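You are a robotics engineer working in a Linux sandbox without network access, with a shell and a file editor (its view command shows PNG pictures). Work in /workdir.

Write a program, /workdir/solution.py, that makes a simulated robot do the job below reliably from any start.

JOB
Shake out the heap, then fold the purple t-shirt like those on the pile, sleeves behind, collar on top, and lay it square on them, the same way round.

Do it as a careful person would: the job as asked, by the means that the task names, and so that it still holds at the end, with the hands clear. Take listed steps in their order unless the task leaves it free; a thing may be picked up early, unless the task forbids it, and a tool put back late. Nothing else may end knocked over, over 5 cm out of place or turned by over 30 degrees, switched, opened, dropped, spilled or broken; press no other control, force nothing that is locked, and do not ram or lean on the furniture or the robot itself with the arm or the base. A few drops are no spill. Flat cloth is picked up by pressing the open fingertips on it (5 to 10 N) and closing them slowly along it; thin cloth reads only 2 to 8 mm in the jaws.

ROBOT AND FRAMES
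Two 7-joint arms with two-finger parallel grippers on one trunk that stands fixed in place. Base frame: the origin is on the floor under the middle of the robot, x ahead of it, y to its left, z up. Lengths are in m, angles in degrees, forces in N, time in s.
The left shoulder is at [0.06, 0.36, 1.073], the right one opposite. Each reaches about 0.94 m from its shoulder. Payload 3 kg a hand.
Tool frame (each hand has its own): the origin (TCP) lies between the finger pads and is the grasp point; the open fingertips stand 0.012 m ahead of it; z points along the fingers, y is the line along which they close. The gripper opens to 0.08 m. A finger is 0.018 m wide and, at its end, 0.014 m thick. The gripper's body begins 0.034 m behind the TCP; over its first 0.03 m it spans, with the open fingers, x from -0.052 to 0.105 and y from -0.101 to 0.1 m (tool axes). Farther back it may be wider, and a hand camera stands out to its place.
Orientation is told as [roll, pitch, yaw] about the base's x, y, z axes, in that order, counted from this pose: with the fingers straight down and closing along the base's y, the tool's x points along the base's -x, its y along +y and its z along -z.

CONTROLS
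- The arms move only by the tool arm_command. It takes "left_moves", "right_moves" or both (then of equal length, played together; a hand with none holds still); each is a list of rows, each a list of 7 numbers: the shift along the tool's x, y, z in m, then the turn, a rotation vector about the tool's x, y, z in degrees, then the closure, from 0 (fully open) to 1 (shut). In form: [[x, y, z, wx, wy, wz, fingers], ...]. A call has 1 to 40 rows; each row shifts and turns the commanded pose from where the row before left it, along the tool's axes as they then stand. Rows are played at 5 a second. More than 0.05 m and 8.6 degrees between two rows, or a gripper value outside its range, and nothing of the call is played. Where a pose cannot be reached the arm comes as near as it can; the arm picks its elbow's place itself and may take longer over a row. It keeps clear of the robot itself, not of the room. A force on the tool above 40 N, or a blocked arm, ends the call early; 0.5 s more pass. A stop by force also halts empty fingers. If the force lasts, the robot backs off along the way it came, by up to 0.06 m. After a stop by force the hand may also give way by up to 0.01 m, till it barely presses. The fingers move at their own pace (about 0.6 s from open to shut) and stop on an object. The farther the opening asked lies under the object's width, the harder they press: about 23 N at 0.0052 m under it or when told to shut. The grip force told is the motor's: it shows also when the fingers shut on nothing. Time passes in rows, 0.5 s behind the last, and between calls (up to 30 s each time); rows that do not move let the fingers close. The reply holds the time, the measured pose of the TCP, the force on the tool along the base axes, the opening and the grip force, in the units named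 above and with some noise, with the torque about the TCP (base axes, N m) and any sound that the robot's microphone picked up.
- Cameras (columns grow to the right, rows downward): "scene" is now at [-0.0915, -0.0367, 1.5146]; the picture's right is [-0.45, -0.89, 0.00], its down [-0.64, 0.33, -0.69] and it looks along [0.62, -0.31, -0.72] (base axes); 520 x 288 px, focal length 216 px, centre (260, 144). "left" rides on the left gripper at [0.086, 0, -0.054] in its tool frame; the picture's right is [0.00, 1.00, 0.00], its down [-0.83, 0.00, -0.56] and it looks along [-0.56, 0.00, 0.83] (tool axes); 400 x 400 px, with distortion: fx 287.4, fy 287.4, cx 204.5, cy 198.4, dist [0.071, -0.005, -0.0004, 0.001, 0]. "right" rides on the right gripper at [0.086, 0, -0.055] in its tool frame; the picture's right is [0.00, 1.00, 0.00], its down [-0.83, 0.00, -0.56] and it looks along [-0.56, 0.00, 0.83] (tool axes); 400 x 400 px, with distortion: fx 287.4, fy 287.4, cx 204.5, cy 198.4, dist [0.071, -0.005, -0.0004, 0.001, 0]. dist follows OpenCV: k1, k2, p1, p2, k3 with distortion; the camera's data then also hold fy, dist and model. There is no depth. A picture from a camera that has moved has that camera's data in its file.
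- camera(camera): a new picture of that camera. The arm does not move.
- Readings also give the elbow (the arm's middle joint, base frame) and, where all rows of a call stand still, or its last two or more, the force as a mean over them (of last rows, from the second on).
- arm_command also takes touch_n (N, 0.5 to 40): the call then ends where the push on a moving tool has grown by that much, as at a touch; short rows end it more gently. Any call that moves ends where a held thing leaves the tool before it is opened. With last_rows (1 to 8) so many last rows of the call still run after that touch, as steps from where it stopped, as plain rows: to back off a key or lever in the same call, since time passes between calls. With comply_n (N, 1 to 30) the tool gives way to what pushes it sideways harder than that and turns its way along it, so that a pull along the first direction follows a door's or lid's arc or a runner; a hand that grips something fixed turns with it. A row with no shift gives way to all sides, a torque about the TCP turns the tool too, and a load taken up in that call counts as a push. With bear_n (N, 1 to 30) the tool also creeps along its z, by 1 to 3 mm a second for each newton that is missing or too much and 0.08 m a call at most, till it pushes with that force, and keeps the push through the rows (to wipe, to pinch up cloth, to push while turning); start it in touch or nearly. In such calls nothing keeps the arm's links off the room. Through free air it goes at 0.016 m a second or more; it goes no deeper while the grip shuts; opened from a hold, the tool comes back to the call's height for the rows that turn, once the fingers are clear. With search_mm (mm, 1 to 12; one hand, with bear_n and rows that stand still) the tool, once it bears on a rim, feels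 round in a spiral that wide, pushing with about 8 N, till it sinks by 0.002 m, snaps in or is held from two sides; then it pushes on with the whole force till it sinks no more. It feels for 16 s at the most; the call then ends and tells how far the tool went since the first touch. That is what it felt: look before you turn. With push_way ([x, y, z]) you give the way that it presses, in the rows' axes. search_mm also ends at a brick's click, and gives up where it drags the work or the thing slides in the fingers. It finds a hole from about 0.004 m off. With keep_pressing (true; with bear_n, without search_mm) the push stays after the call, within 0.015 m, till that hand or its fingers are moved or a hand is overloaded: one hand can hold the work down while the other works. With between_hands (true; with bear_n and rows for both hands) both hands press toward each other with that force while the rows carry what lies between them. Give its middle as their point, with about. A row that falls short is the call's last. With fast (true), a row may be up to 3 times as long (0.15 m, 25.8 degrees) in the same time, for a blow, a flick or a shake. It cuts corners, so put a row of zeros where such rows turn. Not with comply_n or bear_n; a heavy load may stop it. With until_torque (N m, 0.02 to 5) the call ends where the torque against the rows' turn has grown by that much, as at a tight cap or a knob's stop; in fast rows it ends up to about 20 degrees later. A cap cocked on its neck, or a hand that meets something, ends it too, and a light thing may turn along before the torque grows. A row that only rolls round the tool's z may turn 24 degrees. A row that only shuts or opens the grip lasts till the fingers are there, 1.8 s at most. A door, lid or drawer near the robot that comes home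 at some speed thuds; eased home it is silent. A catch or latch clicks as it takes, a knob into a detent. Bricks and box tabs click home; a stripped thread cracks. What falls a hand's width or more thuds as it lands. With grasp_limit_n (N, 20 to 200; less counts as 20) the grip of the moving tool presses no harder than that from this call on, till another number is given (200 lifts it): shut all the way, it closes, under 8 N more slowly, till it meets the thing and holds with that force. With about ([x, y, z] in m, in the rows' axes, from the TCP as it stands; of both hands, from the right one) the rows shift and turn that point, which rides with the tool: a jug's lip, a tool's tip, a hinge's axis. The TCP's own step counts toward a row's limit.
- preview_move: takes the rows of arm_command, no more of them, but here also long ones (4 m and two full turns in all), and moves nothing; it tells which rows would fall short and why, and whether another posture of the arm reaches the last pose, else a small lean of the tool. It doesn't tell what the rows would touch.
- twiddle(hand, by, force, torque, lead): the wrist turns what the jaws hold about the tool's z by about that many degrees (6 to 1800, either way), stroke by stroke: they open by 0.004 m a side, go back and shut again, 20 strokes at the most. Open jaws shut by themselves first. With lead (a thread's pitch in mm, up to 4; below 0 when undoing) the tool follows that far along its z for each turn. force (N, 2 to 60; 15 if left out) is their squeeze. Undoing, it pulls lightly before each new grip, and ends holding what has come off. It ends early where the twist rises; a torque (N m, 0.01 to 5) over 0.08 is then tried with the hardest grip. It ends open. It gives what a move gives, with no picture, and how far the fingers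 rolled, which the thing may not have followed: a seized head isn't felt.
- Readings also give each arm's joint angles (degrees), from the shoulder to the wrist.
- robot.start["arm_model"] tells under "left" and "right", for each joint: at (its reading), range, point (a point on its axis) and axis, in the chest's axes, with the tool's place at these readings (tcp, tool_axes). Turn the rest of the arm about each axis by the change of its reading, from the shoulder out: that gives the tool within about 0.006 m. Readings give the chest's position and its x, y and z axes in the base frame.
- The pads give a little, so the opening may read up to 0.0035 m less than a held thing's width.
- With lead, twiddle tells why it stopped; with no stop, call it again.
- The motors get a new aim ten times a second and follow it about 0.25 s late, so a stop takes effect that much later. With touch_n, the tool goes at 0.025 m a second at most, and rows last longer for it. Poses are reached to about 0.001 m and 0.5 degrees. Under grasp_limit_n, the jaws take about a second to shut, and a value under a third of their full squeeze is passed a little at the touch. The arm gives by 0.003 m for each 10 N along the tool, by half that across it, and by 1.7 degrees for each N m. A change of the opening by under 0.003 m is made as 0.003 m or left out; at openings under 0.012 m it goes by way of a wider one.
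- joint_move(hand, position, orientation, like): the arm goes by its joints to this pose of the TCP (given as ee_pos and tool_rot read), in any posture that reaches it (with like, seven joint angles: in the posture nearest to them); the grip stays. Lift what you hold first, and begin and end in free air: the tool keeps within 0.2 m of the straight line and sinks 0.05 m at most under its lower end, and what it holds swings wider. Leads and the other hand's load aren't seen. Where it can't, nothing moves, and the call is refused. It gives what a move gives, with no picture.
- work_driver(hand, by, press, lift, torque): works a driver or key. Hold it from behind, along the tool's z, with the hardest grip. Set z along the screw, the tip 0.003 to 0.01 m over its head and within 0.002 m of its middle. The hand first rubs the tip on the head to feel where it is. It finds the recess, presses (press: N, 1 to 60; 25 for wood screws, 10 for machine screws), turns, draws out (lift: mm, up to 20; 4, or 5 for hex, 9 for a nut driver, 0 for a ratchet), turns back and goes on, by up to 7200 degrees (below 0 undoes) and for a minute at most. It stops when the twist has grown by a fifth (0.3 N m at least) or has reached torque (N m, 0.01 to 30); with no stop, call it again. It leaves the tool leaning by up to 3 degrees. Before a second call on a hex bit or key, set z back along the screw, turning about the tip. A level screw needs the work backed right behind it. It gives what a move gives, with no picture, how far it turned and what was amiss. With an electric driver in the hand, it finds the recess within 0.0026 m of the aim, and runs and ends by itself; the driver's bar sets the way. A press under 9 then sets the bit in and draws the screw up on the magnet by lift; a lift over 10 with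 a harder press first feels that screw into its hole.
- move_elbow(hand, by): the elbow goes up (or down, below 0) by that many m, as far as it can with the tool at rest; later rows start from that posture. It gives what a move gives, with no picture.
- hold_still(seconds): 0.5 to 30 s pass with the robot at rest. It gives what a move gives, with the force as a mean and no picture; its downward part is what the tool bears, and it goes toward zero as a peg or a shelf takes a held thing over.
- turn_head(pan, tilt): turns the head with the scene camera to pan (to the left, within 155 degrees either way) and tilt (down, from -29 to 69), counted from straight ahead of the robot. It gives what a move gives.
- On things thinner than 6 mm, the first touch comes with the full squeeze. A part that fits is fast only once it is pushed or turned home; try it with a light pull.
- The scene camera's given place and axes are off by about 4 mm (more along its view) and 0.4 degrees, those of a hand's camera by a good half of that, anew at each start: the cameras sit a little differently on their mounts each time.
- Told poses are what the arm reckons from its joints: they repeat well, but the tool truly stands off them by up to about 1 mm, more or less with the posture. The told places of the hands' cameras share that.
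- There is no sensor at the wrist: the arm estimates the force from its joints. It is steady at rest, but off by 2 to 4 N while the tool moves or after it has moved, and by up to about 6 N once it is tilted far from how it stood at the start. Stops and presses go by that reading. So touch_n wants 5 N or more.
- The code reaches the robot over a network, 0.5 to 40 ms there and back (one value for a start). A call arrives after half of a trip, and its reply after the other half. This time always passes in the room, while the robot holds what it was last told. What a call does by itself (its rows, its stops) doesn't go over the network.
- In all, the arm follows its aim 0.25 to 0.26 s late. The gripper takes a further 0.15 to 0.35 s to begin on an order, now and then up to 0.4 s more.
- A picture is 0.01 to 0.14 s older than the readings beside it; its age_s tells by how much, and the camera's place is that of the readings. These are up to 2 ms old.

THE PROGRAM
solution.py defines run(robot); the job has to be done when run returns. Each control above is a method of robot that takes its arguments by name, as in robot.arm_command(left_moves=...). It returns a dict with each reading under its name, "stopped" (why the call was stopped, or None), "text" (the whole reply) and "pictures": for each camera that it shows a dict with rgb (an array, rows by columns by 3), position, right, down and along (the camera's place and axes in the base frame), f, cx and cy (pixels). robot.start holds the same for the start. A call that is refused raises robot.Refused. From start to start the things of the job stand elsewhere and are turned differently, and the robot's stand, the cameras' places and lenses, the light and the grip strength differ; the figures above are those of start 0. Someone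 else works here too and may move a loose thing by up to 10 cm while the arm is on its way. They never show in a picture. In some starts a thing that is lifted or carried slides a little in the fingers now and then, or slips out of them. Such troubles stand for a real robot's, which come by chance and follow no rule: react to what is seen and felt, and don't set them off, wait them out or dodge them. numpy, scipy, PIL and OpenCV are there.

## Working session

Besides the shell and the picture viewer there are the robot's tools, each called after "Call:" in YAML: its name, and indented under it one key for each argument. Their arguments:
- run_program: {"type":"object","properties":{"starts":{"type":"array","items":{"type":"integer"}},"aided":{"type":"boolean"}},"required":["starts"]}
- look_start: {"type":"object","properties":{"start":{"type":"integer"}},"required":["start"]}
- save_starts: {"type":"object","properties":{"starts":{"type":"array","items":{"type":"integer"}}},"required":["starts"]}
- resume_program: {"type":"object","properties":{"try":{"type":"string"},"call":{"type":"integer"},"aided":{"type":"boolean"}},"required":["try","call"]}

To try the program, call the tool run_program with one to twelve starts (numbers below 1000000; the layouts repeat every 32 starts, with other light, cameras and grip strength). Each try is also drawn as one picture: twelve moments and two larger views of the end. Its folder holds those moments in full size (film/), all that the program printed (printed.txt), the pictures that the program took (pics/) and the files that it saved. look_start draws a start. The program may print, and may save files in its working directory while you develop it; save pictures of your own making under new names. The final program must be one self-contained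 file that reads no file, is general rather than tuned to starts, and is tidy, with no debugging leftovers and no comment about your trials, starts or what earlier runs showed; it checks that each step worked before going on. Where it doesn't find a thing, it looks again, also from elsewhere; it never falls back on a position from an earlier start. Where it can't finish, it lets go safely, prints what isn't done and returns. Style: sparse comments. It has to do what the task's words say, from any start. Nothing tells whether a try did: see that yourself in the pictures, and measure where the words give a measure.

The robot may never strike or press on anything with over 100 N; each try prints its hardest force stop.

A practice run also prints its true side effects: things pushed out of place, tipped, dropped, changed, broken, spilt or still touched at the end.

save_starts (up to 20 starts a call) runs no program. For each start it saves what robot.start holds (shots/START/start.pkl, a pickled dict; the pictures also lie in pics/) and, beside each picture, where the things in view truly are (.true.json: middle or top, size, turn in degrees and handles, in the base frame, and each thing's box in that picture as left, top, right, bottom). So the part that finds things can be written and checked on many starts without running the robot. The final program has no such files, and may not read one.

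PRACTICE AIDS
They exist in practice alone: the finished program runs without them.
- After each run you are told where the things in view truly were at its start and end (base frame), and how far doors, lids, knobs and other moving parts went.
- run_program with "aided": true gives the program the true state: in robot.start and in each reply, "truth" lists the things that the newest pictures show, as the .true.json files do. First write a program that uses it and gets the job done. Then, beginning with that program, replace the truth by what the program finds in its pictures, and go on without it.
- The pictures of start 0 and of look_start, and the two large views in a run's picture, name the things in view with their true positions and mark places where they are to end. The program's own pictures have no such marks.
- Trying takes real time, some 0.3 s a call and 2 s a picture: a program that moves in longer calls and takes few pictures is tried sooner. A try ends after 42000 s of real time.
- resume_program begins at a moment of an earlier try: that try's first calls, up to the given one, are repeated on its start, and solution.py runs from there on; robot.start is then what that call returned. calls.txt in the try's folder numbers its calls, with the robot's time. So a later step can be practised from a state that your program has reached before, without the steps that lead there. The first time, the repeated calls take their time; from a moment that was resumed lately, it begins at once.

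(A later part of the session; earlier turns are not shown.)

Call:
run_program:
  starts: [0,1,2,4,8,9]
  aided: true

```text
start 0: the program ran to its end; ended at 71 s after 47 calls; force stops 0; side effects: none; picture: runs/008_start0/film.png
truly, at the start (base frame, m): purple t-shirt middle [0.658, -0.323, 0.787], its own corners (two of the hem, then the upper outer ends) [[0.717, -0.422, 0.746], [0.702, -0.36, 0.745], [0.769, -0.252, 0.755], [0.734, -0.335, 0.745]], the middle of its top edge [0.642, -0.247, 0.767], 13% lying open
truly, at the end (base frame, m): purple t-shirt middle [0.524, -0.539, 0.72], its own corners (two of the hem, then the upper outer ends) [[0.783, -0.628, 0.768], [0.632, -0.636, 0.749], [0.416, -0.537, 0.576], [0.404, -0.593, 0.622]], the middle of its top edge [0.351, -0.454, 0.615], 23% lying open
truly, parts that move: high A sharp key turns from 0 (shut) to 5 (open) degrees: -0 at the start, -0 to -0 on the way, -0 at the end; high E key turns from 0 (shut) to 5 (open) degrees: -0 at the start, -0 to -0 on the way, -0 at the end; middle B key turns from 0 (shut) to 5 (open) degrees: -0 at the start, -0 to -0 on the way, -0 at the end; high B key turns from 0 (shut) to 5 (open) degrees: -0 at the start, -0 to -0 on the way, -0 at the end; middle E key turns from 0 (shut) to 5 (open) degrees: -0 at the start, -0 to -0 on the way, -0 at the end
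0.8439] [5.6, -33.5, -77.8] F [1.1, -0.5, 0.1] w 0.0 18.5 q [27.6, 64.6, -7.5, 57.5, 47.1, 40.9, -82.2]
    r [0.6124, -0.3786, 0.7607] [-0.2, -0.2, -6.5] F [-1.4, -0.7, 8.4] w 0.0802 0.1 q [-0.1, 33.4, -1.6, 124.4, 1.8, 22.1, 3.5]
== pinched real 783 sim 55.4
    l [0.8216, -0.0112, 0.844] [5.5, -33.6, -77.8] F [1.2, -0.5, 0.3] w 0.0 18.4 q [27.6, 64.6, -7.5, 57.5, 47.1, 40.9, -82.2]
    r [0.6124, -0.3786, 0.761] [0.0, -0.2, -6.7] F [0.2, 0.2, 5.8] w 0.0076 9.3 q [-0.3, 33.3, -1.4, 124.5, 2.1, 22.0, 3.3]
== spread2 real 843 sim 58.9
    l [0.561, -0.0157, 1.5438] [21.6, -47.4, -88.2] F [0.6, -1.0, 0.2] w 0.0 17.4 q [39.7, 3.5, -9.4, 62.7, 24.8, 68.7, -47.6]
    r [0.531, -0.4338, 1.5426] [-16.9, -32.8, 74.1] F [-0.5, -0.4, -1.1] w 0.0072 8.5 q [5.2, -3.8, -27.1, 59.2, 32.7, 105.5, -76.9]
    T [[0.543, -0.479, 1.458], [0.567, -0.508, 1.312], [0.596, -0.441, 0.929], [0.616, -0.45, 0.985]] neck [0.584, -0.329, 0.938] open 0.09 {}
arc 0.6305351683479572 span 0.4191766334136482 sag [0.     0.222  0.0012] low [ 0.53240186 -0.41426277  0.8818    ]
== spread3 real 877 sim 61.3
    l [0.5702, 0.0985, 1.5439] [17.7, -41.1, -85.3] F [-0.9, -0.7, -0.5] w 0.0 18.5 q [31.0, 0.8, -13.2, 60.8, 27.9, 83.3, -55.2]
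    r [0.517, -0.5496, 1.544] [-30.6, -27.3, 80.3] F [-0.8, -0.2, -1.0] w 0.0072 8.6 q [-0.8, -4.9, -33.0, 62.3, 32.6, 99.1, -94.9]
    T [[0.531, -0.597, 1.454], [0.543, -0.62, 1.31], [0.534, -0.548, 0.921], [0.513, -0.572, 0.982]] neck [0.508, -0.432, 0.933] open 0.07 {}
arc 0.6502798243833189 span 0.6502798320723164 sag [ 0.e+00 -1.e-04] low [ 0.51300271 -0.5982963   0.814     ]
normal [0.035743 0.009564 0.001451]
== flat real 953 sim 66.4
    l [0.8878, 0.078, 0.8041] [42.7, -30.6, -90.6] F [-0.3, -0.3, 0.8] w 0.0 18.4 q [31.6, 77.2, -18.7, 49.9, 85.3, 13.1, -121.0]
    r [0.8346, -0.5799, 0.8046] [-8.9, -11.3, 67.1] F [-2.2, 0.3, 0.4] w 0.0076 9.1 q [-1.2, 68.0, -28.9, 58.4, 46.1, 53.6, -103.8]
    T [[0.782, -0.633, 0.771], [0.632, -0.636, 0.749], [0.419, -0.536, 0.579], [0.406, -0.592, 0.624]] neck [0.35, -0.455, 0.62] open 0.22 {}
== free real 986 sim 70.7
    l [0.5396, -0.0244, 1.1932] [-0.3, 14.8, 0.1] F [2.4, -1.9, 1.4] w 0.0798 0.1 q [81.6, 36.8, -71.9, 70.3, 39.9, 109.5, 18.9]
    r [0.5085, -0.4024, 1.1924] [-0.1, 15.0, -0.1] F [0.2, -0.4, 0.9] w 0.0802 0.0 q [56.6, -18.1, -53.1, 109.3, -12.8, 97.0, 7.0]
    T [[0.783, -0.628, 0.768], [0.632, -0.636, 0.749], [0.416, -0.537, 0.576], [0.404, -0.593, 0.622]] neck [0.351, -0.454, 0.615] open 0.23 {}

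start 1: the program ran to its end; ended at 71 s after 47 calls; force stops 0; side effects: none; picture: runs/008_start1/film.png
truly, at the start (base frame, m): purple t-shirt middle [0.673, -0.25, 0.784], its own corners (two of the hem, then the upper outer ends) [[0.539, -0.204, 0.744], [0.674, -0.232, 0.744], [0.586, -0.325, 0.745], [0.605, -0.171, 0.743]], the middle of its top edge [0.812, -0.262, 0.751], 13% lying open; folded yellow t-shirt middle [0.715, -0.555, 0.772], turned -89.0 degrees; folded teal t-shirt middle [0.72, -0.561, 0.752], turned -92.0 degrees
truly, at the end (base frame, m): purple t-shirt middle [0.766, -0.642, 0.791], its own corners (two of the hem, then the upper outer ends) [[0.617, -0.642, 0.79], [0.524, -0.643, 0.76], [0.905, -0.746, 0.745], [0.936, -0.678, 0.744]], the middle of its top edge [0.966, -0.749, 0.744], 25% lying open
truly, parts that move: high A sharp key turns from 0 (shut) to 5 (open) degrees: -0 at the start, -0 to -0 on the way, -0 at the end; top C key turns from 0 (shut) to 5 (open) degrees: -0 at the start, -0 to -0 on the way, -0 at the end; high B key turns from 0 (shut) to 5 (open) degrees: -0 at the start, -0 to -0 on the way, -0 at the end; high E key turns from 0 (shut) to 5 (open) degrees: -0 at the start, -0 to -0 on the way, -0 at the end
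 1.4, 1.7] w 0.0799 0.0 q [59.3, 78.1, -27.2, 28.1, 27.7, 76.9, 57.4]
    r [0.8013, -0.4724, 0.9576] [-0.1, -30.3, 68.5] F [-2.3, 0.3, 1.3] w 0.0061 17.7 q [-10.3, 41.8, -6.3, 76.7, 38.9, 63.7, -101.7]
== pinched real 768 sim 54.8
    l [0.5588, -0.2738, 0.8407] [-0.1, 0.3, 10.9] F [0.7, 1.1, 2.3] w 0.0 17.7 q [59.2, 78.4, -27.1, 27.9, 27.6, 76.7, 57.4]
    r [0.8012, -0.4725, 0.9575] [-0.1, -30.3, 68.5] F [-2.4, 0.2, 1.2] w 0.0061 18.2 q [-10.3, 41.7, -6.3, 76.7, 38.9, 63.7, -101.7]
== spread2 real 807 sim 56.9
    l [0.5574, -0.2724, 0.9382] [-0.4, 0.2, 10.9] F [0.0, -0.3, -0.1] w 0.0 17.8 q [57.6, 70.2, -21.2, 27.5, 20.4, 83.7, 58.8]
    r [0.8012, -0.4725, 0.9575] [-0.1, -30.3, 68.5] F [-1.8, -0.5, 1.7] w 0.0061 17.9 q [-10.3, 41.7, -6.3, 76.7, 38.9, 63.7, -101.7]
    T [[0.707, -0.382, 0.753], [0.8, -0.456, 0.874], [0.57, -0.25, 0.743], [0.793, 0.085, 0.771]] neck [0.71, 0.042, 0.744] open 0.41 {}
arc 0.4426092441684548 span 0.3159919935694574 sag [ 0.      0.0467  0.1027  0.1427 -0.0193] low [ 0.62519128 -0.32804002  0.6655    ]
== spread3 real 882 sim 62.2
    l [0.5546, 0.0606, 1.5438] [15.9, -42.5, -81.4] F [0.3, 2.9, -0.4] w 0.0 18.1 q [78.6, -1.3, -53.6, 64.0, 22.5, 78.3, -47.3]
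    r [0.5422, -0.3993, 1.5443] [-20.8, -33.3, 79.3] F [-3.7, -0.1, 2.1] w 0.0061 17.9 q [-8.3, -5.8, -9.9, 63.3, 33.4, 100.4, -78.5]
    T [[0.563, -0.427, 1.304], [0.554, -0.415, 1.464], [0.606, -0.385, 0.988], [0.506, -0.325, 0.918]] neck [0.614, -0.385, 0.935] open 0.08 {}
arc 0.9148018385456951 span 0.4600674081045081 sag [ 0.      0.3815 -0.0005] low [ 0.54327901 -0.35928098  0.8743    ]
normal [-0.011148  0.004839 -0.00099 ]
== flat real 965 sim 67.2
    l [0.4658, 0.2906, 0.8034] [0.2, -10.5, -71.7] F [1.4, 0.0, 2.1] w 0.0 17.9 q [70.9, 24.5, -53.6, 148.6, 73.6, 28.7, -120.2]
    r [0.4347, -0.629, 0.8038] [-0.2, -10.1, 68.3] F [-1.7, -0.5, 1.2] w 0.0058 17.4 q [-12.1, 20.0, -22.1, 140.0, 38.5, 28.6, -136.7]
    T [[0.616, -0.642, 0.791], [0.522, -0.641, 0.76], [0.905, -0.746, 0.745], [0.936, -0.678, 0.744]] neck [0.966, -0.749, 0.744] open 0.24 {}
== free real 992 sim 71.1
    l [0.5356, 0.0289, 1.1927] [0.5, 15.2, 0.4] F [-1.0, 1.5, -0.5] w 0.0796 0.1 q [89.6, 41.3, -87.9, 79.0, 43.6, 111.9, 9.3]
    r [0.5256, -0.3503, 1.1941] [0.0, 15.1, -0.1] F [-2.6, 0.0, -0.6] w 0.0799 0.0 q [-1.1, -7.2, 2.0, 106.4, 0.5, 95.9, 1.0]
    T [[0.617, -0.642, 0.79], [0.524, -0.643, 0.76], [0.905, -0.746, 0.745], [0.936, -0.678, 0.744]] neck [0.966, -0.749, 0.744] open 0.25 {}

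start 2: the program ran to its end; ended at 66 s after 47 calls; force stops 0; side effects: none; picture: runs/008_start2/film.png
truly, at the start (base frame, m): purple t-shirt middle [0.673, -0.313, 0.793], its own corners (two of the hem, then the upper outer ends) [[0.789, -0.321, 0.751], [0.729, -0.298, 0.751], [0.678, -0.182, 0.76], [0.727, -0.258, 0.751]], the middle of its top edge [0.602, -0.284, 0.773], 13% lying open; folded yellow t-shirt middle [0.682, -0.672, 0.779], turned -81.0 degrees; folded teal t-shirt middle [0.686, -0.673, 0.759], turned -84.0 degrees
truly, at the end (base frame, m): purple t-shirt middle [0.53, -0.604, 0.753], its own corners (two of the hem, then the upper outer ends) [[0.796, -0.672, 0.813], [0.629, -0.582, 0.819], [0.373, -0.559, 0.584], [0.396, -0.715, 0.668]], the middle of its top edge [0.404, -0.584, 0.599], 23% lying open
truly, parts that move: high A sharp key turns from 0 (shut) to 5 (open) degrees: -0 at the start, -0 to -0 on the way, -0 at the end; high G sharp key turns from 0 (shut) to 5 (open) degrees: -0 at the start, -0 to -0 on the way, -0 at the end; high F key turns from 0 (shut) to 5 (open) degrees: -0 at the start, -0 to -0 on the way, -0 at the end; high E key turns from 0 (shut) to 5 (open) degrees: -0 at the start, -0 to -0 on the way, -0 at the end; high B key turns from 0 (shut) to 5 (open) degrees: -0 at the start, -0 to -0 on the way, -0 at the end; middle B key turns from 0 (shut) to 5 (open) degrees: -0 at the start, -0 to -0 on the way, -0 at the end; top C key turns from 0 (shut) to 5 (open) degrees: -0 at the start, -0 to -0 on the way, -0 at the end
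, -72.6] F [2.2, 0.2, -1.1] w 0.0 24.1 q [27.2, 60.6, -10.6, 62.8, 46.3, 45.9, -79.0]
    r [0.5679, -0.4085, 0.7622] [0.0, 0.1, -2.7] F [-3.0, -0.5, 5.2] w 0.0799 0.0 q [-17.7, 29.7, 10.1, 132.6, -15.5, 18.8, 8.4]
== pinched real 708 sim 50.9
    l [0.8131, 0.0266, 0.8487] [-0.1, -29.8, -72.6] F [1.8, 0.5, -1.2] w 0.0 24.2 q [27.2, 60.5, -10.5, 62.9, 46.3, 45.8, -79.0]
    r [0.5683, -0.4085, 0.7622] [0.0, -0.1, -2.7] F [-1.6, -0.5, 6.7] w 0.0048 31.1 q [-17.6, 29.7, 10.0, 132.6, -15.5, 18.6, 8.5]
== spread2 real 787 sim 54.5
    l [0.5511, -0.0128, 1.5478] [20.4, -48.1, -85.8] F [0.8, 1.7, -0.4] w 0.0 24.2 q [40.5, 1.3, -9.3, 65.0, 23.5, 67.7, -45.0]
    r [0.5342, -0.4306, 1.5466] [-20.5, -32.4, 78.1] F [-0.6, -2.2, -1.1] w 0.0048 30.9 q [-11.3, -4.1, -11.5, 60.1, 34.4, 103.9, -80.5]
    T [[0.465, -0.424, 1.481], [0.465, -0.409, 1.34], [0.479, -0.379, 0.919], [0.603, -0.478, 1.005]] neck [0.558, -0.381, 0.946] open 0.07 {}
arc 0.7807988375447454 span 0.4181433844986669 sag [0.     0.318  0.0012] low [ 0.53537495 -0.40155292  0.8618    ]
== spread3 real 837 sim 57.8
    l [0.5611, 0.1782, 1.549] [15.7, -38.1, -81.5] F [1.3, 1.1, -0.3] w 0.0 23.8 q [28.0, -2.1, -18.1, 60.8, 28.0, 90.9, -58.1]
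    r [0.5244, -0.6223, 1.5481] [-41.4, -19.1, 85.1] F [0.1, -0.3, -1.9] w 0.0044 30.7 q [-19.5, -2.1, -22.4, 62.4, 35.8, 91.4, -109.8]
    T [[0.452, -0.615, 1.483], [0.458, -0.584, 1.33], [0.462, -0.526, 0.914], [0.556, -0.642, 0.998]] neck [0.536, -0.553, 0.941] open 0.07 {}
arc 0.8013413442472564 span 0.8013413442472564 sag [0.     0.0009] low [ 0.52662902 -0.57368065  0.851     ]
normal [-0.007316 -0.0096   -0.002232]
== flat real 919 sim 62.9
    l [0.88, 0.1649, 0.8087] [19.0, -19.9, -77.9] F [0.7, 1.2, 0.9] w 0.0 24.3 q [29.4, 70.3, -28.4, 58.7, 55.8, 36.6, -90.5]
    r [0.8439, -0.6424, 0.8125] [-21.5, -10.6, 71.2] F [-2.4, 0.2, 3.5] w 0.0044 31.7 q [-11.8, 65.6, -14.6, 60.8, 37.8, 37.3, -111.8]
    T [[0.816, -0.685, 0.809], [0.635, -0.584, 0.82], [0.37, -0.562, 0.588], [0.392, -0.716, 0.673]] neck [0.401, -0.587, 0.602] open 0.22 {}
== free real 964 sim 66.1
    l [0.5312, -0.0201, 1.1989] [0.1, 14.9, 0.1] F [0.2, 0.4, -0.5] w 0.0796 0.0 q [80.1, 30.0, -63.6, 72.6, 32.2, 106.5, 22.4]
    r [0.5126, -0.4003, 1.1959] [-0.3, 14.9, -0.1] F [-1.3, -1.4, -0.4] w 0.0799 0.0 q [39.4, -12.4, -39.3, 108.3, -7.7, 96.3, 2.0]
    T [[0.796, -0.672, 0.813], [0.629, -0.582, 0.819], [0.373, -0.559, 0.584], [0.396, -0.715, 0.668]] neck [0.404, -0.584, 0.599] open 0.23 {}

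start 4: the program ran to its end; ended at 68 s after 47 calls; force stops 0; side effects: none; picture: runs/008_start4/film.png
truly, at the start (base frame, m): purple t-shirt middle [0.689, -0.244, 0.783], its own corners (two of the hem, then the upper outer ends) [[0.548, -0.233, 0.744], [0.686, -0.227, 0.743], [0.623, -0.339, 0.745], [0.604, -0.184, 0.743]], the middle of its top edge [0.827, -0.222, 0.751], 13% lying open
truly, at the end (base frame, m): purple t-shirt middle [0.642, -0.132, 0.754], its own corners (two of the hem, then the upper outer ends) [[0.437, -0.237, 0.745], [0.525, -0.36, 0.743], [0.462, 0.058, 0.743], [0.844, -0.09, 0.743]], the middle of its top edge [0.8, 0.092, 0.744], 53% lying open
truly, parts that move: high A sharp key turns from 0 (shut) to 5 (open) degrees: -0 at the start, -0 to -0 on the way, -0 at the end; high G sharp key turns from 0 (shut) to 5 (open) degrees: -0 at the start, -0 to -0 on the way, -0 at the end; high F sharp key turns from 0 (shut) to 5 (open) degrees: -0 at the start, -0 to -0 on the way, -0 at the end; high D sharp key turns from 0 (shut) to 5 (open) degrees: -0 at the start, -0 to -0 on the way, -0 at the end; high C sharp key turns from 0 (shut) to 5 (open) degrees: -0 at the start, -0 to -0 on the way, -0 at the end; top C key turns from 0 (shut) to 5 (open) degrees: -0 at the start, -0 to -0 on the way, -0 at the end; high B key turns from 0 (shut) to 5 (open) degrees: -0 at the start, -0 to -0 on the way, -0 at the end; middle A sharp key turns from 0 (shut) to 5 (open) degrees: -0 at the start, -0 to -0 on the way, -0 at the end
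.3, 4.2] w 0.0801 0.0 q [68.9, 63.2, -30.8, 74.9, 35.9, 51.4, 47.0]
    r [0.8316, -0.4455, 0.9198] [0.1, -30.0, 72.0] F [0.7, 1.2, 0.1] w 0.0053 25.2 q [-13.2, 51.1, 1.3, 65.9, 32.4, 64.0, -99.2]
== pinched real 725 sim 54.6
    l [0.5627, -0.1732, 0.7582] [-0.4, -0.1, 17.7] F [-2.1, 0.3, 6.5] w 0.0065 10.1 q [68.8, 63.1, -30.6, 75.1, 35.9, 50.9, 47.2]
    r [0.8316, -0.4455, 0.9197] [0.1, -30.0, 72.0] F [0.3, 1.1, -0.1] w 0.0053 24.7 q [-13.2, 51.1, 1.3, 65.9, 32.4, 63.9, -99.2]
== spread2 real 799 sim 57.9
    l [0.5568, 0.0405, 1.5384] [11.0, -41.6, -74.1] F [-1.0, 1.0, 0.3] w 0.0061 10.0 q [80.2, 4.5, -59.3, 59.4, 27.4, 81.6, -42.6]
    r [0.5682, -0.3793, 1.5411] [-24.4, -33.3, 85.1] F [0.6, 0.3, -0.9] w 0.0053 24.8 q [-13.6, -3.4, -2.6, 62.3, 35.0, 97.5, -81.8]
    T [[0.468, -0.25, 1.413], [0.58, -0.355, 1.45], [0.561, 0.009, 1.523], [0.653, -0.107, 1.01]] neck [0.561, 0.057, 1.21] open 0.14 {}
arc 0.45480493402106625 span 0.4199634388848629 sag [ 0.      0.0453  0.0853  0.0273 -0.0027] low [ 0.5605998 -0.0994258  1.0531   ]
== spread3 real 840 sim 60.3
    l [0.5519, 0.0672, 1.5417] [11.8, -41.7, -74.9] F [-0.9, 1.0, -1.8] w 0.0061 9.7 q [79.3, -1.7, -54.0, 63.5, 20.6, 80.1, -42.2]
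    r [0.5709, -0.4079, 1.5422] [-24.5, -32.1, 85.3] F [0.6, 0.8, 0.5] w 0.0053 25.0 q [-15.0, -0.2, -4.9, 57.5, 35.8, 100.7, -84.1]
    T [[0.489, -0.253, 1.443], [0.572, -0.367, 1.449], [0.556, 0.034, 1.528], [0.649, -0.121, 1.02]] neck [0.573, 0.07, 1.209] open 0.14 {}
arc 0.490602800281416 span 0.4754800311264396 sag [ 0.      0.0295  0.0575  0.0155 -0.0005] low [ 0.55836307 -0.0944107   1.0642    ]
normal [0.024738 0.019926 0.036385]
== flat real 918 sim 65.0
    l [0.4528, 0.0781, 0.8018] [0.1, -9.9, -68.0] F [-0.1, -1.1, -0.6] w 0.0061 9.9 q [86.2, 29.5, -43.7, 138.2, 68.9, 24.9, -84.8]
    r [0.4723, -0.4222, 0.8025] [-0.1, -10.1, 72.4] F [0.0, 0.4, 0.9] w 0.0053 25.0 q [-7.3, 13.7, 0.7, 150.8, 36.3, 16.6, -114.0]
    T [[0.435, -0.236, 0.744], [0.524, -0.359, 0.743], [0.466, 0.055, 0.772], [0.844, -0.09, 0.743]] neck [0.799, 0.092, 0.744] open 0.51 {}
== free real 938 sim 68.4
    l [0.5321, 0.0296, 1.192] [0.4, 15.0, 0.3] F [-0.7, 0.2, -1.0] w 0.0801 0.1 q [89.0, 30.2, -76.9, 81.5, 32.9, 105.4, 15.3]
    r [0.5477, -0.3516, 1.1916] [0.1, 15.0, -0.4] F [0.3, 0.0, 1.1] w 0.0799 0.0 q [-11.4, -3.3, 11.8, 102.3, 1.0, 96.0, 0.7]
    T [[0.437, -0.237, 0.745], [0.525, -0.36, 0.743], [0.462, 0.058, 0.743], [0.844, -0.09, 0.743]] neck [0.8, 0.092, 0.744] open 0.53 {}

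start 8: the program ran to its end; ended at 73 s after 47 calls; force stops 0; side effects: none; picture: runs/008_start8/film.png
truly, at the start (base frame, m): purple t-shirt middle [0.667, -0.241, 0.793], its own corners (two of the hem, then the upper outer ends) [[0.799, -0.295, 0.754], [0.665, -0.259, 0.754], [0.758, -0.171, 0.755], [0.73, -0.324, 0.753]], the middle of its top edge [0.529, -0.221, 0.761], 13% lying open
truly, at the end (base frame, m): purple t-shirt middle [0.538, -0.166, 0.768], its own corners (two of the hem, then the upper outer ends) [[0.846, -0.429, 0.766], [0.427, -0.423, 0.744], [0.422, 0.099, 0.755], [0.565, -0.15, 0.753]], the middle of its top edge [0.449, 0.025, 0.754], 34% lying open
truly, parts that move: top C key turns from 0 (shut) to 5 (open) degrees: -0 at the start, -0 to -0 on the way, -0 at the end; high B key turns from 0 (shut) to 5 (open) degrees: -0 at the start, -0 to -0 on the way, -0 at the end; high F key turns from 0 (shut) to 5 (open) degrees: -0 at the start, -0 to -0 on the way, -0 at the end; high E key turns from 0 (shut) to 5 (open) degrees: -0 at the start, -0 to -0 on the way, -0 at the end; middle B key turns from 0 (shut) to 5 (open) degrees: -0 at the start, -0 to -0 on the way, -0 at the end
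4] w 0.0076 35.7 q [32.4, 49.5, -25.7, 85.4, 64.8, 46.9, -96.0]
    r [0.6481, -0.2601, 0.7668] [0.1, 0.1, 10.0] F [0.5, -1.1, 0.5] w 0.0802 0.0 q [4.7, 37.3, 4.6, 115.0, -5.7, 28.0, 3.4]
== pinched real 1012 sim 57.8
    l [0.7855, 0.1546, 0.8532] [0.0, -29.9, -67.9] F [-0.8, 2.1, 1.5] w 0.0076 35.5 q [32.4, 49.5, -25.7, 85.4, 64.8, 46.9, -96.0]
    r [0.6486, -0.2588, 0.7663] [0.2, -0.2, 10.3] F [1.3, 0.6, 4.5] w 0.0042 10.2 q [4.7, 37.4, 4.7, 115.0, -5.7, 27.7, 3.2]
== spread2 real 1078 sim 62.2
    l [0.532, 0.0364, 1.5529] [11.1, -42.1, -74.3] F [-0.8, 1.7, 1.2] w 0.0076 35.5 q [54.4, 0.1, -26.7, 60.5, 20.5, 81.0, -38.4]
    r [0.5479, -0.382, 1.55] [-24.5, -33.0, 85.2] F [1.7, 0.3, -2.2] w 0.0038 10.9 q [2.2, -5.9, -17.1, 63.3, 32.9, 98.4, -81.0]
    T [[0.602, -0.384, 1.124], [0.548, -0.389, 1.546], [0.537, 0.052, 1.524], [0.539, -0.117, 1.346]] neck [0.556, 0.02, 1.511] open 0.12 {}
arc 0.44660817462216523 span 0.41871204902653564 sag [0.     0.004  0.068  0.034  0.0029] low [ 0.54632972 -0.34067882  1.1649    ]
== spread3 real 1112 sim 64.5
    l [0.5293, 0.0602, 1.5531] [11.5, -41.6, -74.6] F [0.9, 0.0, 0.6] w 0.0076 35.2 q [51.9, -2.9, -24.9, 63.4, 19.5, 81.3, -39.9]
    r [0.5488, -0.4062, 1.5537] [-24.0, -32.2, 84.5] F [1.8, -1.3, -1.9] w 0.0038 10.5 q [0.0, -2.5, -19.5, 57.8, 35.0, 102.4, -82.6]
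    T [[0.608, -0.38, 1.135], [0.549, -0.413, 1.549], [0.535, 0.075, 1.524], [0.541, -0.132, 1.371]] neck [0.548, 0.034, 1.509] open 0.11 {}
arc 0.47474280975287314 span 0.46680785126216545 sag [ 0.     -0.0066  0.0354  0.0194 -0.0006] low [ 0.54581724 -0.33485859  1.1777    ]
normal [-0.183738 -0.002774 -0.026406]
== flat real 1191 sim 69.4
    l [0.4301, 0.0629, 0.8133] [-0.2, -10.0, -67.6] F [-0.5, 0.8, 0.7] w 0.0076 35.5 q [61.1, 18.5, -16.9, 143.7, 45.1, 13.0, -65.8]
    r [0.4503, -0.4188, 0.8122] [-0.2, -10.0, 72.2] F [2.7, -0.4, -0.4] w 0.0038 10.4 q [8.3, 10.1, -13.5, 154.4, 42.8, 17.9, -118.3]
    T [[0.846, -0.43, 0.766], [0.448, -0.426, 0.81], [0.427, 0.09, 0.793], [0.565, -0.149, 0.753]] neck [0.454, 0.032, 0.755] open 0.32 {}
== free real 1217 sim 73.1
    l [0.5103, 0.0261, 1.2021] [-0.1, 14.8, 0.1] F [-1.0, 2.3, -0.5] w 0.0802 0.0 q [64.5, 10.1, -34.8, 86.6, 13.2, 98.0, 30.0]
    r [0.526, -0.3531, 1.2019] [0.0, 15.1, 0.3] F [0.4, -0.7, 0.3] w 0.0802 0.1 q [-1.6, -7.0, 2.2, 105.0, 0.3, 97.1, 0.3]
    T [[0.846, -0.429, 0.766], [0.427, -0.423, 0.744], [0.422, 0.099, 0.755], [0.565, -0.15, 0.753]] neck [0.449, 0.025, 0.754] open 0.34 {}

start 9: the program ran to its end; ended at 71 s after 47 calls; force stops 0; side effects: none; picture: runs/008_start9/film.png
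truly, at the start (base frame, m): purple t-shirt middle [0.664, -0.279, 0.779], its own corners (two of the hem, then the upper outer ends) [[0.604, -0.15, 0.74], [0.677, -0.267, 0.74], [0.549, -0.268, 0.741], [0.674, -0.175, 0.739]], the middle of its top edge [0.752, -0.388, 0.747], 13% lying open; folded yellow t-shirt middle [0.684, -0.68, 0.768], turned -104.0 degrees; folded teal t-shirt middle [0.686, -0.688, 0.747], turned -107.0 degrees
truly, at the end (base frame, m): purple t-shirt middle [0.611, -0.232, 0.75], its own corners (two of the hem, then the upper outer ends) [[0.425, -0.416, 0.706], [0.632, -0.429, 0.74], [0.453, 0.103, 0.74], [0.874, -0.267, 0.756]], the middle of its top edge [0.803, -0.04, 0.74], 51% lying open
truly, parts that move: top C key turns from 0 (shut) to 5 (open) degrees: -0 at the start, -0 to -0 on the way, -0 at the end; high B key turns from 0 (shut) to 5 (open) degrees: -0 at the start, -0 to -0 on the way, -0 at the end
[53.1, 47.9, -23.2, 102.3, 29.6, 36.2, -16.0]
    r [0.7894, -0.4761, 0.8384] [0.1, -30.2, 66.5] F [-0.4, 0.0, 0.1] w 0.0077 20.4 q [-18.0, 49.4, 4.9, 81.4, 34.9, 50.2, -104.5]
== pinched real 909 sim 57.3
    l [0.6113, 0.0327, 0.7519] [0.3, -0.1, -28.1] F [-0.7, 1.3, 6.6] w 0.0172 1.2 q [53.1, 48.0, -23.1, 102.4, 29.5, 35.6, -15.6]
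    r [0.7893, -0.4758, 0.8385] [0.1, -30.2, 66.5] F [-0.4, 0.1, 0.0] w 0.0077 21.0 q [-18.0, 49.4, 4.9, 81.4, 34.9, 50.2, -104.5]
== spread2 real 968 sim 60.8
    l [0.5634, 0.013, 1.5349] [14.4, -43.3, -82.3] F [0.3, -1.5, -1.9] w 0.0038 33.6 q [54.1, 5.9, -30.5, 57.7, 28.8, 79.2, -47.3]
    r [0.5332, -0.4059, 1.5374] [-13.5, -32.9, 73.8] F [0.2, 0.1, -0.2] w 0.0077 20.2 q [-20.7, -2.8, -0.5, 58.4, 35.0, 107.9, -75.0]
    T [[0.54, -0.378, 1.519], [0.548, -0.435, 1.313], [0.565, 0.015, 1.527], [0.615, -0.19, 1.118]] neck [0.579, -0.053, 1.192] open 0.12 {}
arc 0.5108691851879555 span 0.419994642822977 sag [ 0.      0.0595  0.1415  0.0415 -0.0025] low [ 0.55088865 -0.16054319  1.1274    ]
== spread3 real 1000 sim 63.2
    l [0.5609, 0.0685, 1.5387] [16.8, -42.0, -82.9] F [1.0, -2.6, -2.0] w 0.0038 33.0 q [51.3, -0.8, -28.4, 64.5, 24.5, 78.7, -50.3]
    r [0.5306, -0.4618, 1.5389] [-21.0, -31.7, 77.6] F [0.6, 0.5, -1.2] w 0.0076 20.5 q [-22.5, -4.0, -4.9, 61.0, 35.5, 104.4, -84.2]
    T [[0.539, -0.436, 1.519], [0.519, -0.428, 1.304], [0.563, 0.071, 1.531], [0.618, -0.21, 1.145]] neck [0.573, -0.035, 1.201] open 0.13 {}
arc 0.550405483389236 span 0.5311649649590982 sag [ 0.      0.0398  0.0718  0.0358 -0.0002] low [ 0.54860222 -0.14673142  1.1369    ]
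normal [ 0.083671 -0.01367  -0.008292]
== flat real 1055 sim 67.7
    l [0.4592, 0.0862, 0.7982] [0.0, -9.8, -73.6] F [0.0, -1.7, -0.5] w 0.0036 33.1 q [62.5, 23.3, -22.5, 139.5, 54.1, 17.1, -83.2]
    r [0.4327, -0.4715, 0.7985] [-0.3, -10.1, 66.9] F [0.8, 1.2, 0.2] w 0.0076 19.9 q [-16.6, 12.0, 2.8, 154.9, 40.3, 14.4, -120.0]
    T [[0.438, -0.45, 0.771], [0.632, -0.429, 0.74], [0.459, 0.092, 0.792], [0.873, -0.267, 0.756]] neck [0.801, -0.04, 0.74] open 0.49 {}
== free real 1076 sim 70.8
    l [0.5388, 0.0059, 1.1885] [-0.2, 14.8, 0.3] F [0.0, 0.7, 0.0] w 0.0797 0.2 q [67.2, 19.4, -42.3, 78.8, 19.7, 99.9, 26.6]
    r [0.5161, -0.3763, 1.1872] [-0.1, 15.0, -0.4] F [0.3, -0.5, -0.2] w 0.0797 0.0 q [-24.6, -9.7, 20.9, 109.4, 2.3, 94.6, -4.2]
    T [[0.425, -0.416, 0.706], [0.632, -0.429, 0.74], [0.453, 0.103, 0.74], [0.874, -0.267, 0.756]] neck [0.803, -0.04, 0.74] open 0.51 {}
```

```bash
cd /workdir && ls && ls dev runs && cat dev/base.py
```

```text
dev
mont.py
ortho0.py
pics
runs
shots
solution.py
start0
tools.py
dev:
base.py
col.py
dbg.py
e1.py
e2.py
e3.py
e4.py
e5.py
vis.py

runs:
002_start1
004_start0
005_start0
005_start1
005_start6
005_start9
006_start9
007_start0
007_start1
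007_start10
007_start11
007_start2
007_start3
007_start4
007_start5
007_start6
007_start7
007_start8
007_start9
008_start0
008_start1
008_start2
008_start4
008_start8
008_start9
import numpy as np
import cv2
from scipy import ndimage
from scipy.spatial.transform import Rotation as Rot

HANDS = ("left", "right")
OTHER = {"left": "right", "right": "left"}
SIDE = {"left": 1.0, "right": -1.0}
SHOULDER = {h: np.array([0.06, 0.36 * SIDE[h], 1.073]) for h in HANDS}
DOWN = np.diag([-1.0, 1.0, -1.0])
UP = np.array([0.0, 0.0, 1.0])
TIP = 0.012
CELL = 0.002


def unit(v):
    v = np.asarray(v, float)
    return v / (np.linalg.norm(v) + 1e-12)


def at(xy, z):
    return np.array([xy[0], xy[1], z], float)


def way(degrees):
    return np.array([np.cos(np.radians(degrees)), np.sin(np.radians(degrees))])


def bearing(v):
    return float(np.degrees(np.arctan2(v[1], v[0])))


def wrap(degrees):
    return (degrees + 180.0) % 360.0 - 180.0


def rpy(roll=0, pitch=0, yaw=0):
    return Rot.from_euler("xyz", [roll, pitch, yaw], degrees=True).as_matrix() @ DOWN


def aim(heading, tilt=0.0, roll=0.0):
    """Fingers raised by tilt from straight down toward heading, then rolled about themselves."""
    return Rot.from_euler("zyz", [roll, -tilt, heading], degrees=True).as_matrix() @ DOWN


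def azimuth(hand, p):
    return bearing(np.asarray(p)[:2] - SHOULDER[hand][:2])


def stretch(hand, p, R):
    """Distance from the shoulder to the wrist for this pose of the tool."""
    v = np.asarray(p) - 0.207 * R[:, 2] - SHOULDER[hand]
    along = v @ R[:, 2]
    return np.hypot(along, np.linalg.norm(v - along * R[:, 2]) - 0.088)


def lean(hand, p, R, reach=0.69):
    """R, leant outward from the shoulder as little as brings p within reach."""
    axis = at(way(azimuth(hand, p) - 90), 0)
    options = Rot.from_rotvec(np.radians(np.arange(0, 121, 3))[:, None] * axis).as_matrix() @ R
    return options[np.argmin([max(stretch(hand, p, S), reach) for S in options])]


def project(pic, points):
    d = np.asarray(points, float) - pic["position"]
    z = np.maximum(d @ pic["along"], 1e-3)
    x, y = d @ pic["right"] / z, d @ pic["down"] / z
    if "dist" in pic:
        k1, k2, p1, p2, _ = pic["dist"]
        r = np.minimum(x * x + y * y, 3.0)
        k = 1 + k1 * r + k2 * r * r
        x, y = x * k + 2 * p1 * x * y + p2 * (r + 2 * x * x), y * k + p1 * (r + 2 * y * y) + 2 * p2 * x * y
    return np.stack([pic["cx"] + pic["f"] * x, pic["cy"] + pic.get("fy", pic["f"]) * y], -1)


def rays(pic, pixels):
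    uv = np.asarray(pixels, float).reshape(-1, 1, 2)
    K = np.array([[pic["f"], 0, pic["cx"]], [0, pic.get("fy", pic["f"]), pic["cy"]], [0, 0, 1]])
    n = cv2.undistortPoints(uv, K, np.asarray(pic.get("dist", np.zeros(5)), float)).reshape(-1, 2)
    d = n[:, :1] * pic["right"] + n[:, 1:] * pic["down"] + pic["along"]
    return d / np.linalg.norm(d, axis=1, keepdims=True)


def on_plane(pic, pixels, point, normal=UP):
    d = rays(pic, pixels)
    return pic["position"] + d * (np.dot(point - pic["position"], normal) / (d @ normal))[:, None]


def purple(rgb):
    r, g, b = np.moveaxis(cv2.GaussianBlur(rgb, (3, 3), 0).astype(np.float32) + 4, -1, 0)
    return (b > 1.13 * g) & (r > 0.98 * g) & (r < 1.15 * b)


def largest(mask):
    labels, n = ndimage.label(mask)
    if n == 0:
        return mask
    return labels == 1 + np.argmax(np.bincount(labels.ravel())[1:])


def pixels(mask):
    return np.argwhere(mask)[:, ::-1].astype(float)


class Arms:
    def __init__(self, robot):
        self.robot = robot
        self.state = dict(robot.start)
        self.closure = {h: 1.0 if self.width(h) < 0.03 else 0.0 for h in HANDS}

    def note(self, reply):
        self.state.update(reply)
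        return reply

    def pos(self, hand):
        return np.array(self.state[hand + "_ee_pos"], float)

    def rot(self, hand):
        return rpy(*self.state[hand + "_tool_rot"])

    def width(self, hand):
        return self.state[hand + "_width"]

    def force(self, hand):
        return np.array(self.state[hand + "_contact_force"], float)

    def look(self, camera):
        pic = dict(self.note(self.robot.camera(camera=camera))["pictures"][camera])
        if camera in HANDS:
            pic["fingers"] = finger_corners(self.pos(camera), self.rot(camera), self.width(camera))
        return pic

    def play(self, tracks, **options):
        rows = {}
        for hand, track in tracks.items():
            p, R = self.pos(hand), self.rot(hand)
            rows[hand] = []
            for q, S, closure in track:
                turn = Rot.from_matrix(R.T @ S).as_rotvec(degrees=True)
                rows[hand].append([*map(float, R.T @ (q - p)), *map(float, turn), float(np.clip(closure, 0, 1))])
                if np.linalg.norm(q - p) > 0.049 or np.linalg.norm(turn) > 8.5:
                    options["fast"] = True
                p, R = q, S
                self.closure[hand] = closure
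        count = len(next(iter(rows.values())))
        for i in range(0, count, 40):
            reply = self.note(self.robot.arm_command(**{h + "_moves": r[i:i + 40] for h, r in rows.items()}, **options))
            if reply["stopped"]:
                print("stopped", reply["stopped"])
                break
        return reply

    def path(self, *legs, **options):
        """Each leg gives (position, rotation, closure) for its hands; None keeps what was."""
        hands = [h for h in HANDS if any(h in leg for leg in legs)]
        now = {h: (self.pos(h), self.rot(h), self.closure[h]) for h in hands}
        tracks = {h: [] for h in hands}
        for leg in legs:
            count, steps = leg.get("rows", 1), {}
            for h in hands:
                p, R, c = (list(leg.get(h, ())) + [None] * 3)[:3]
                p0, R0, c0 = now[h]
                shift = np.zeros(3) if p is None else np.asarray(p, float) - p0
                turn = np.zeros(3) if R is None else Rot.from_matrix(R0.T @ R).as_rotvec()
                steps[h] = shift, turn, 0.0 if c is None else c - c0
                count = max(count, 5 * np.linalg.norm(shift) / leg.get("speed", 0.4),
                            5 * np.degrees(np.linalg.norm(turn)) / leg.get("spin", 75.0))
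            n = int(np.ceil(count))
            share = np.arange(1, n + 1) / n
            eased = share - leg.get("ease", 0.6) * np.sin(2 * np.pi * share) / (2 * np.pi)
            for h, (shift, turn, shut) in steps.items():
                p0, R0, c0 = now[h]
                tracks[h] += [(p0 + shift * s, R0 @ Rot.from_rotvec(turn * s).as_matrix(), c0 + shut * t)
                              for s, t in zip(eased, share)]
                now[h] = tracks[h][-1]
        return self.play(tracks, **options)

    def move(self, **leg):
        return self.path(leg)

    def grip(self, closures, **options):
        """Steps the fingers through the closures; the tool rocks a little so that no row waits for them."""
        tracks = {}
        for hand, steps in closures.items():
            p, R = self.pos(hand), self.rot(hand)
            tracks[hand] = [(p + 0.001 * R[:, 0] * ((i + 1) % 2), R, c) for i, c in enumerate(steps)]
        return self.play(tracks, **options)
```

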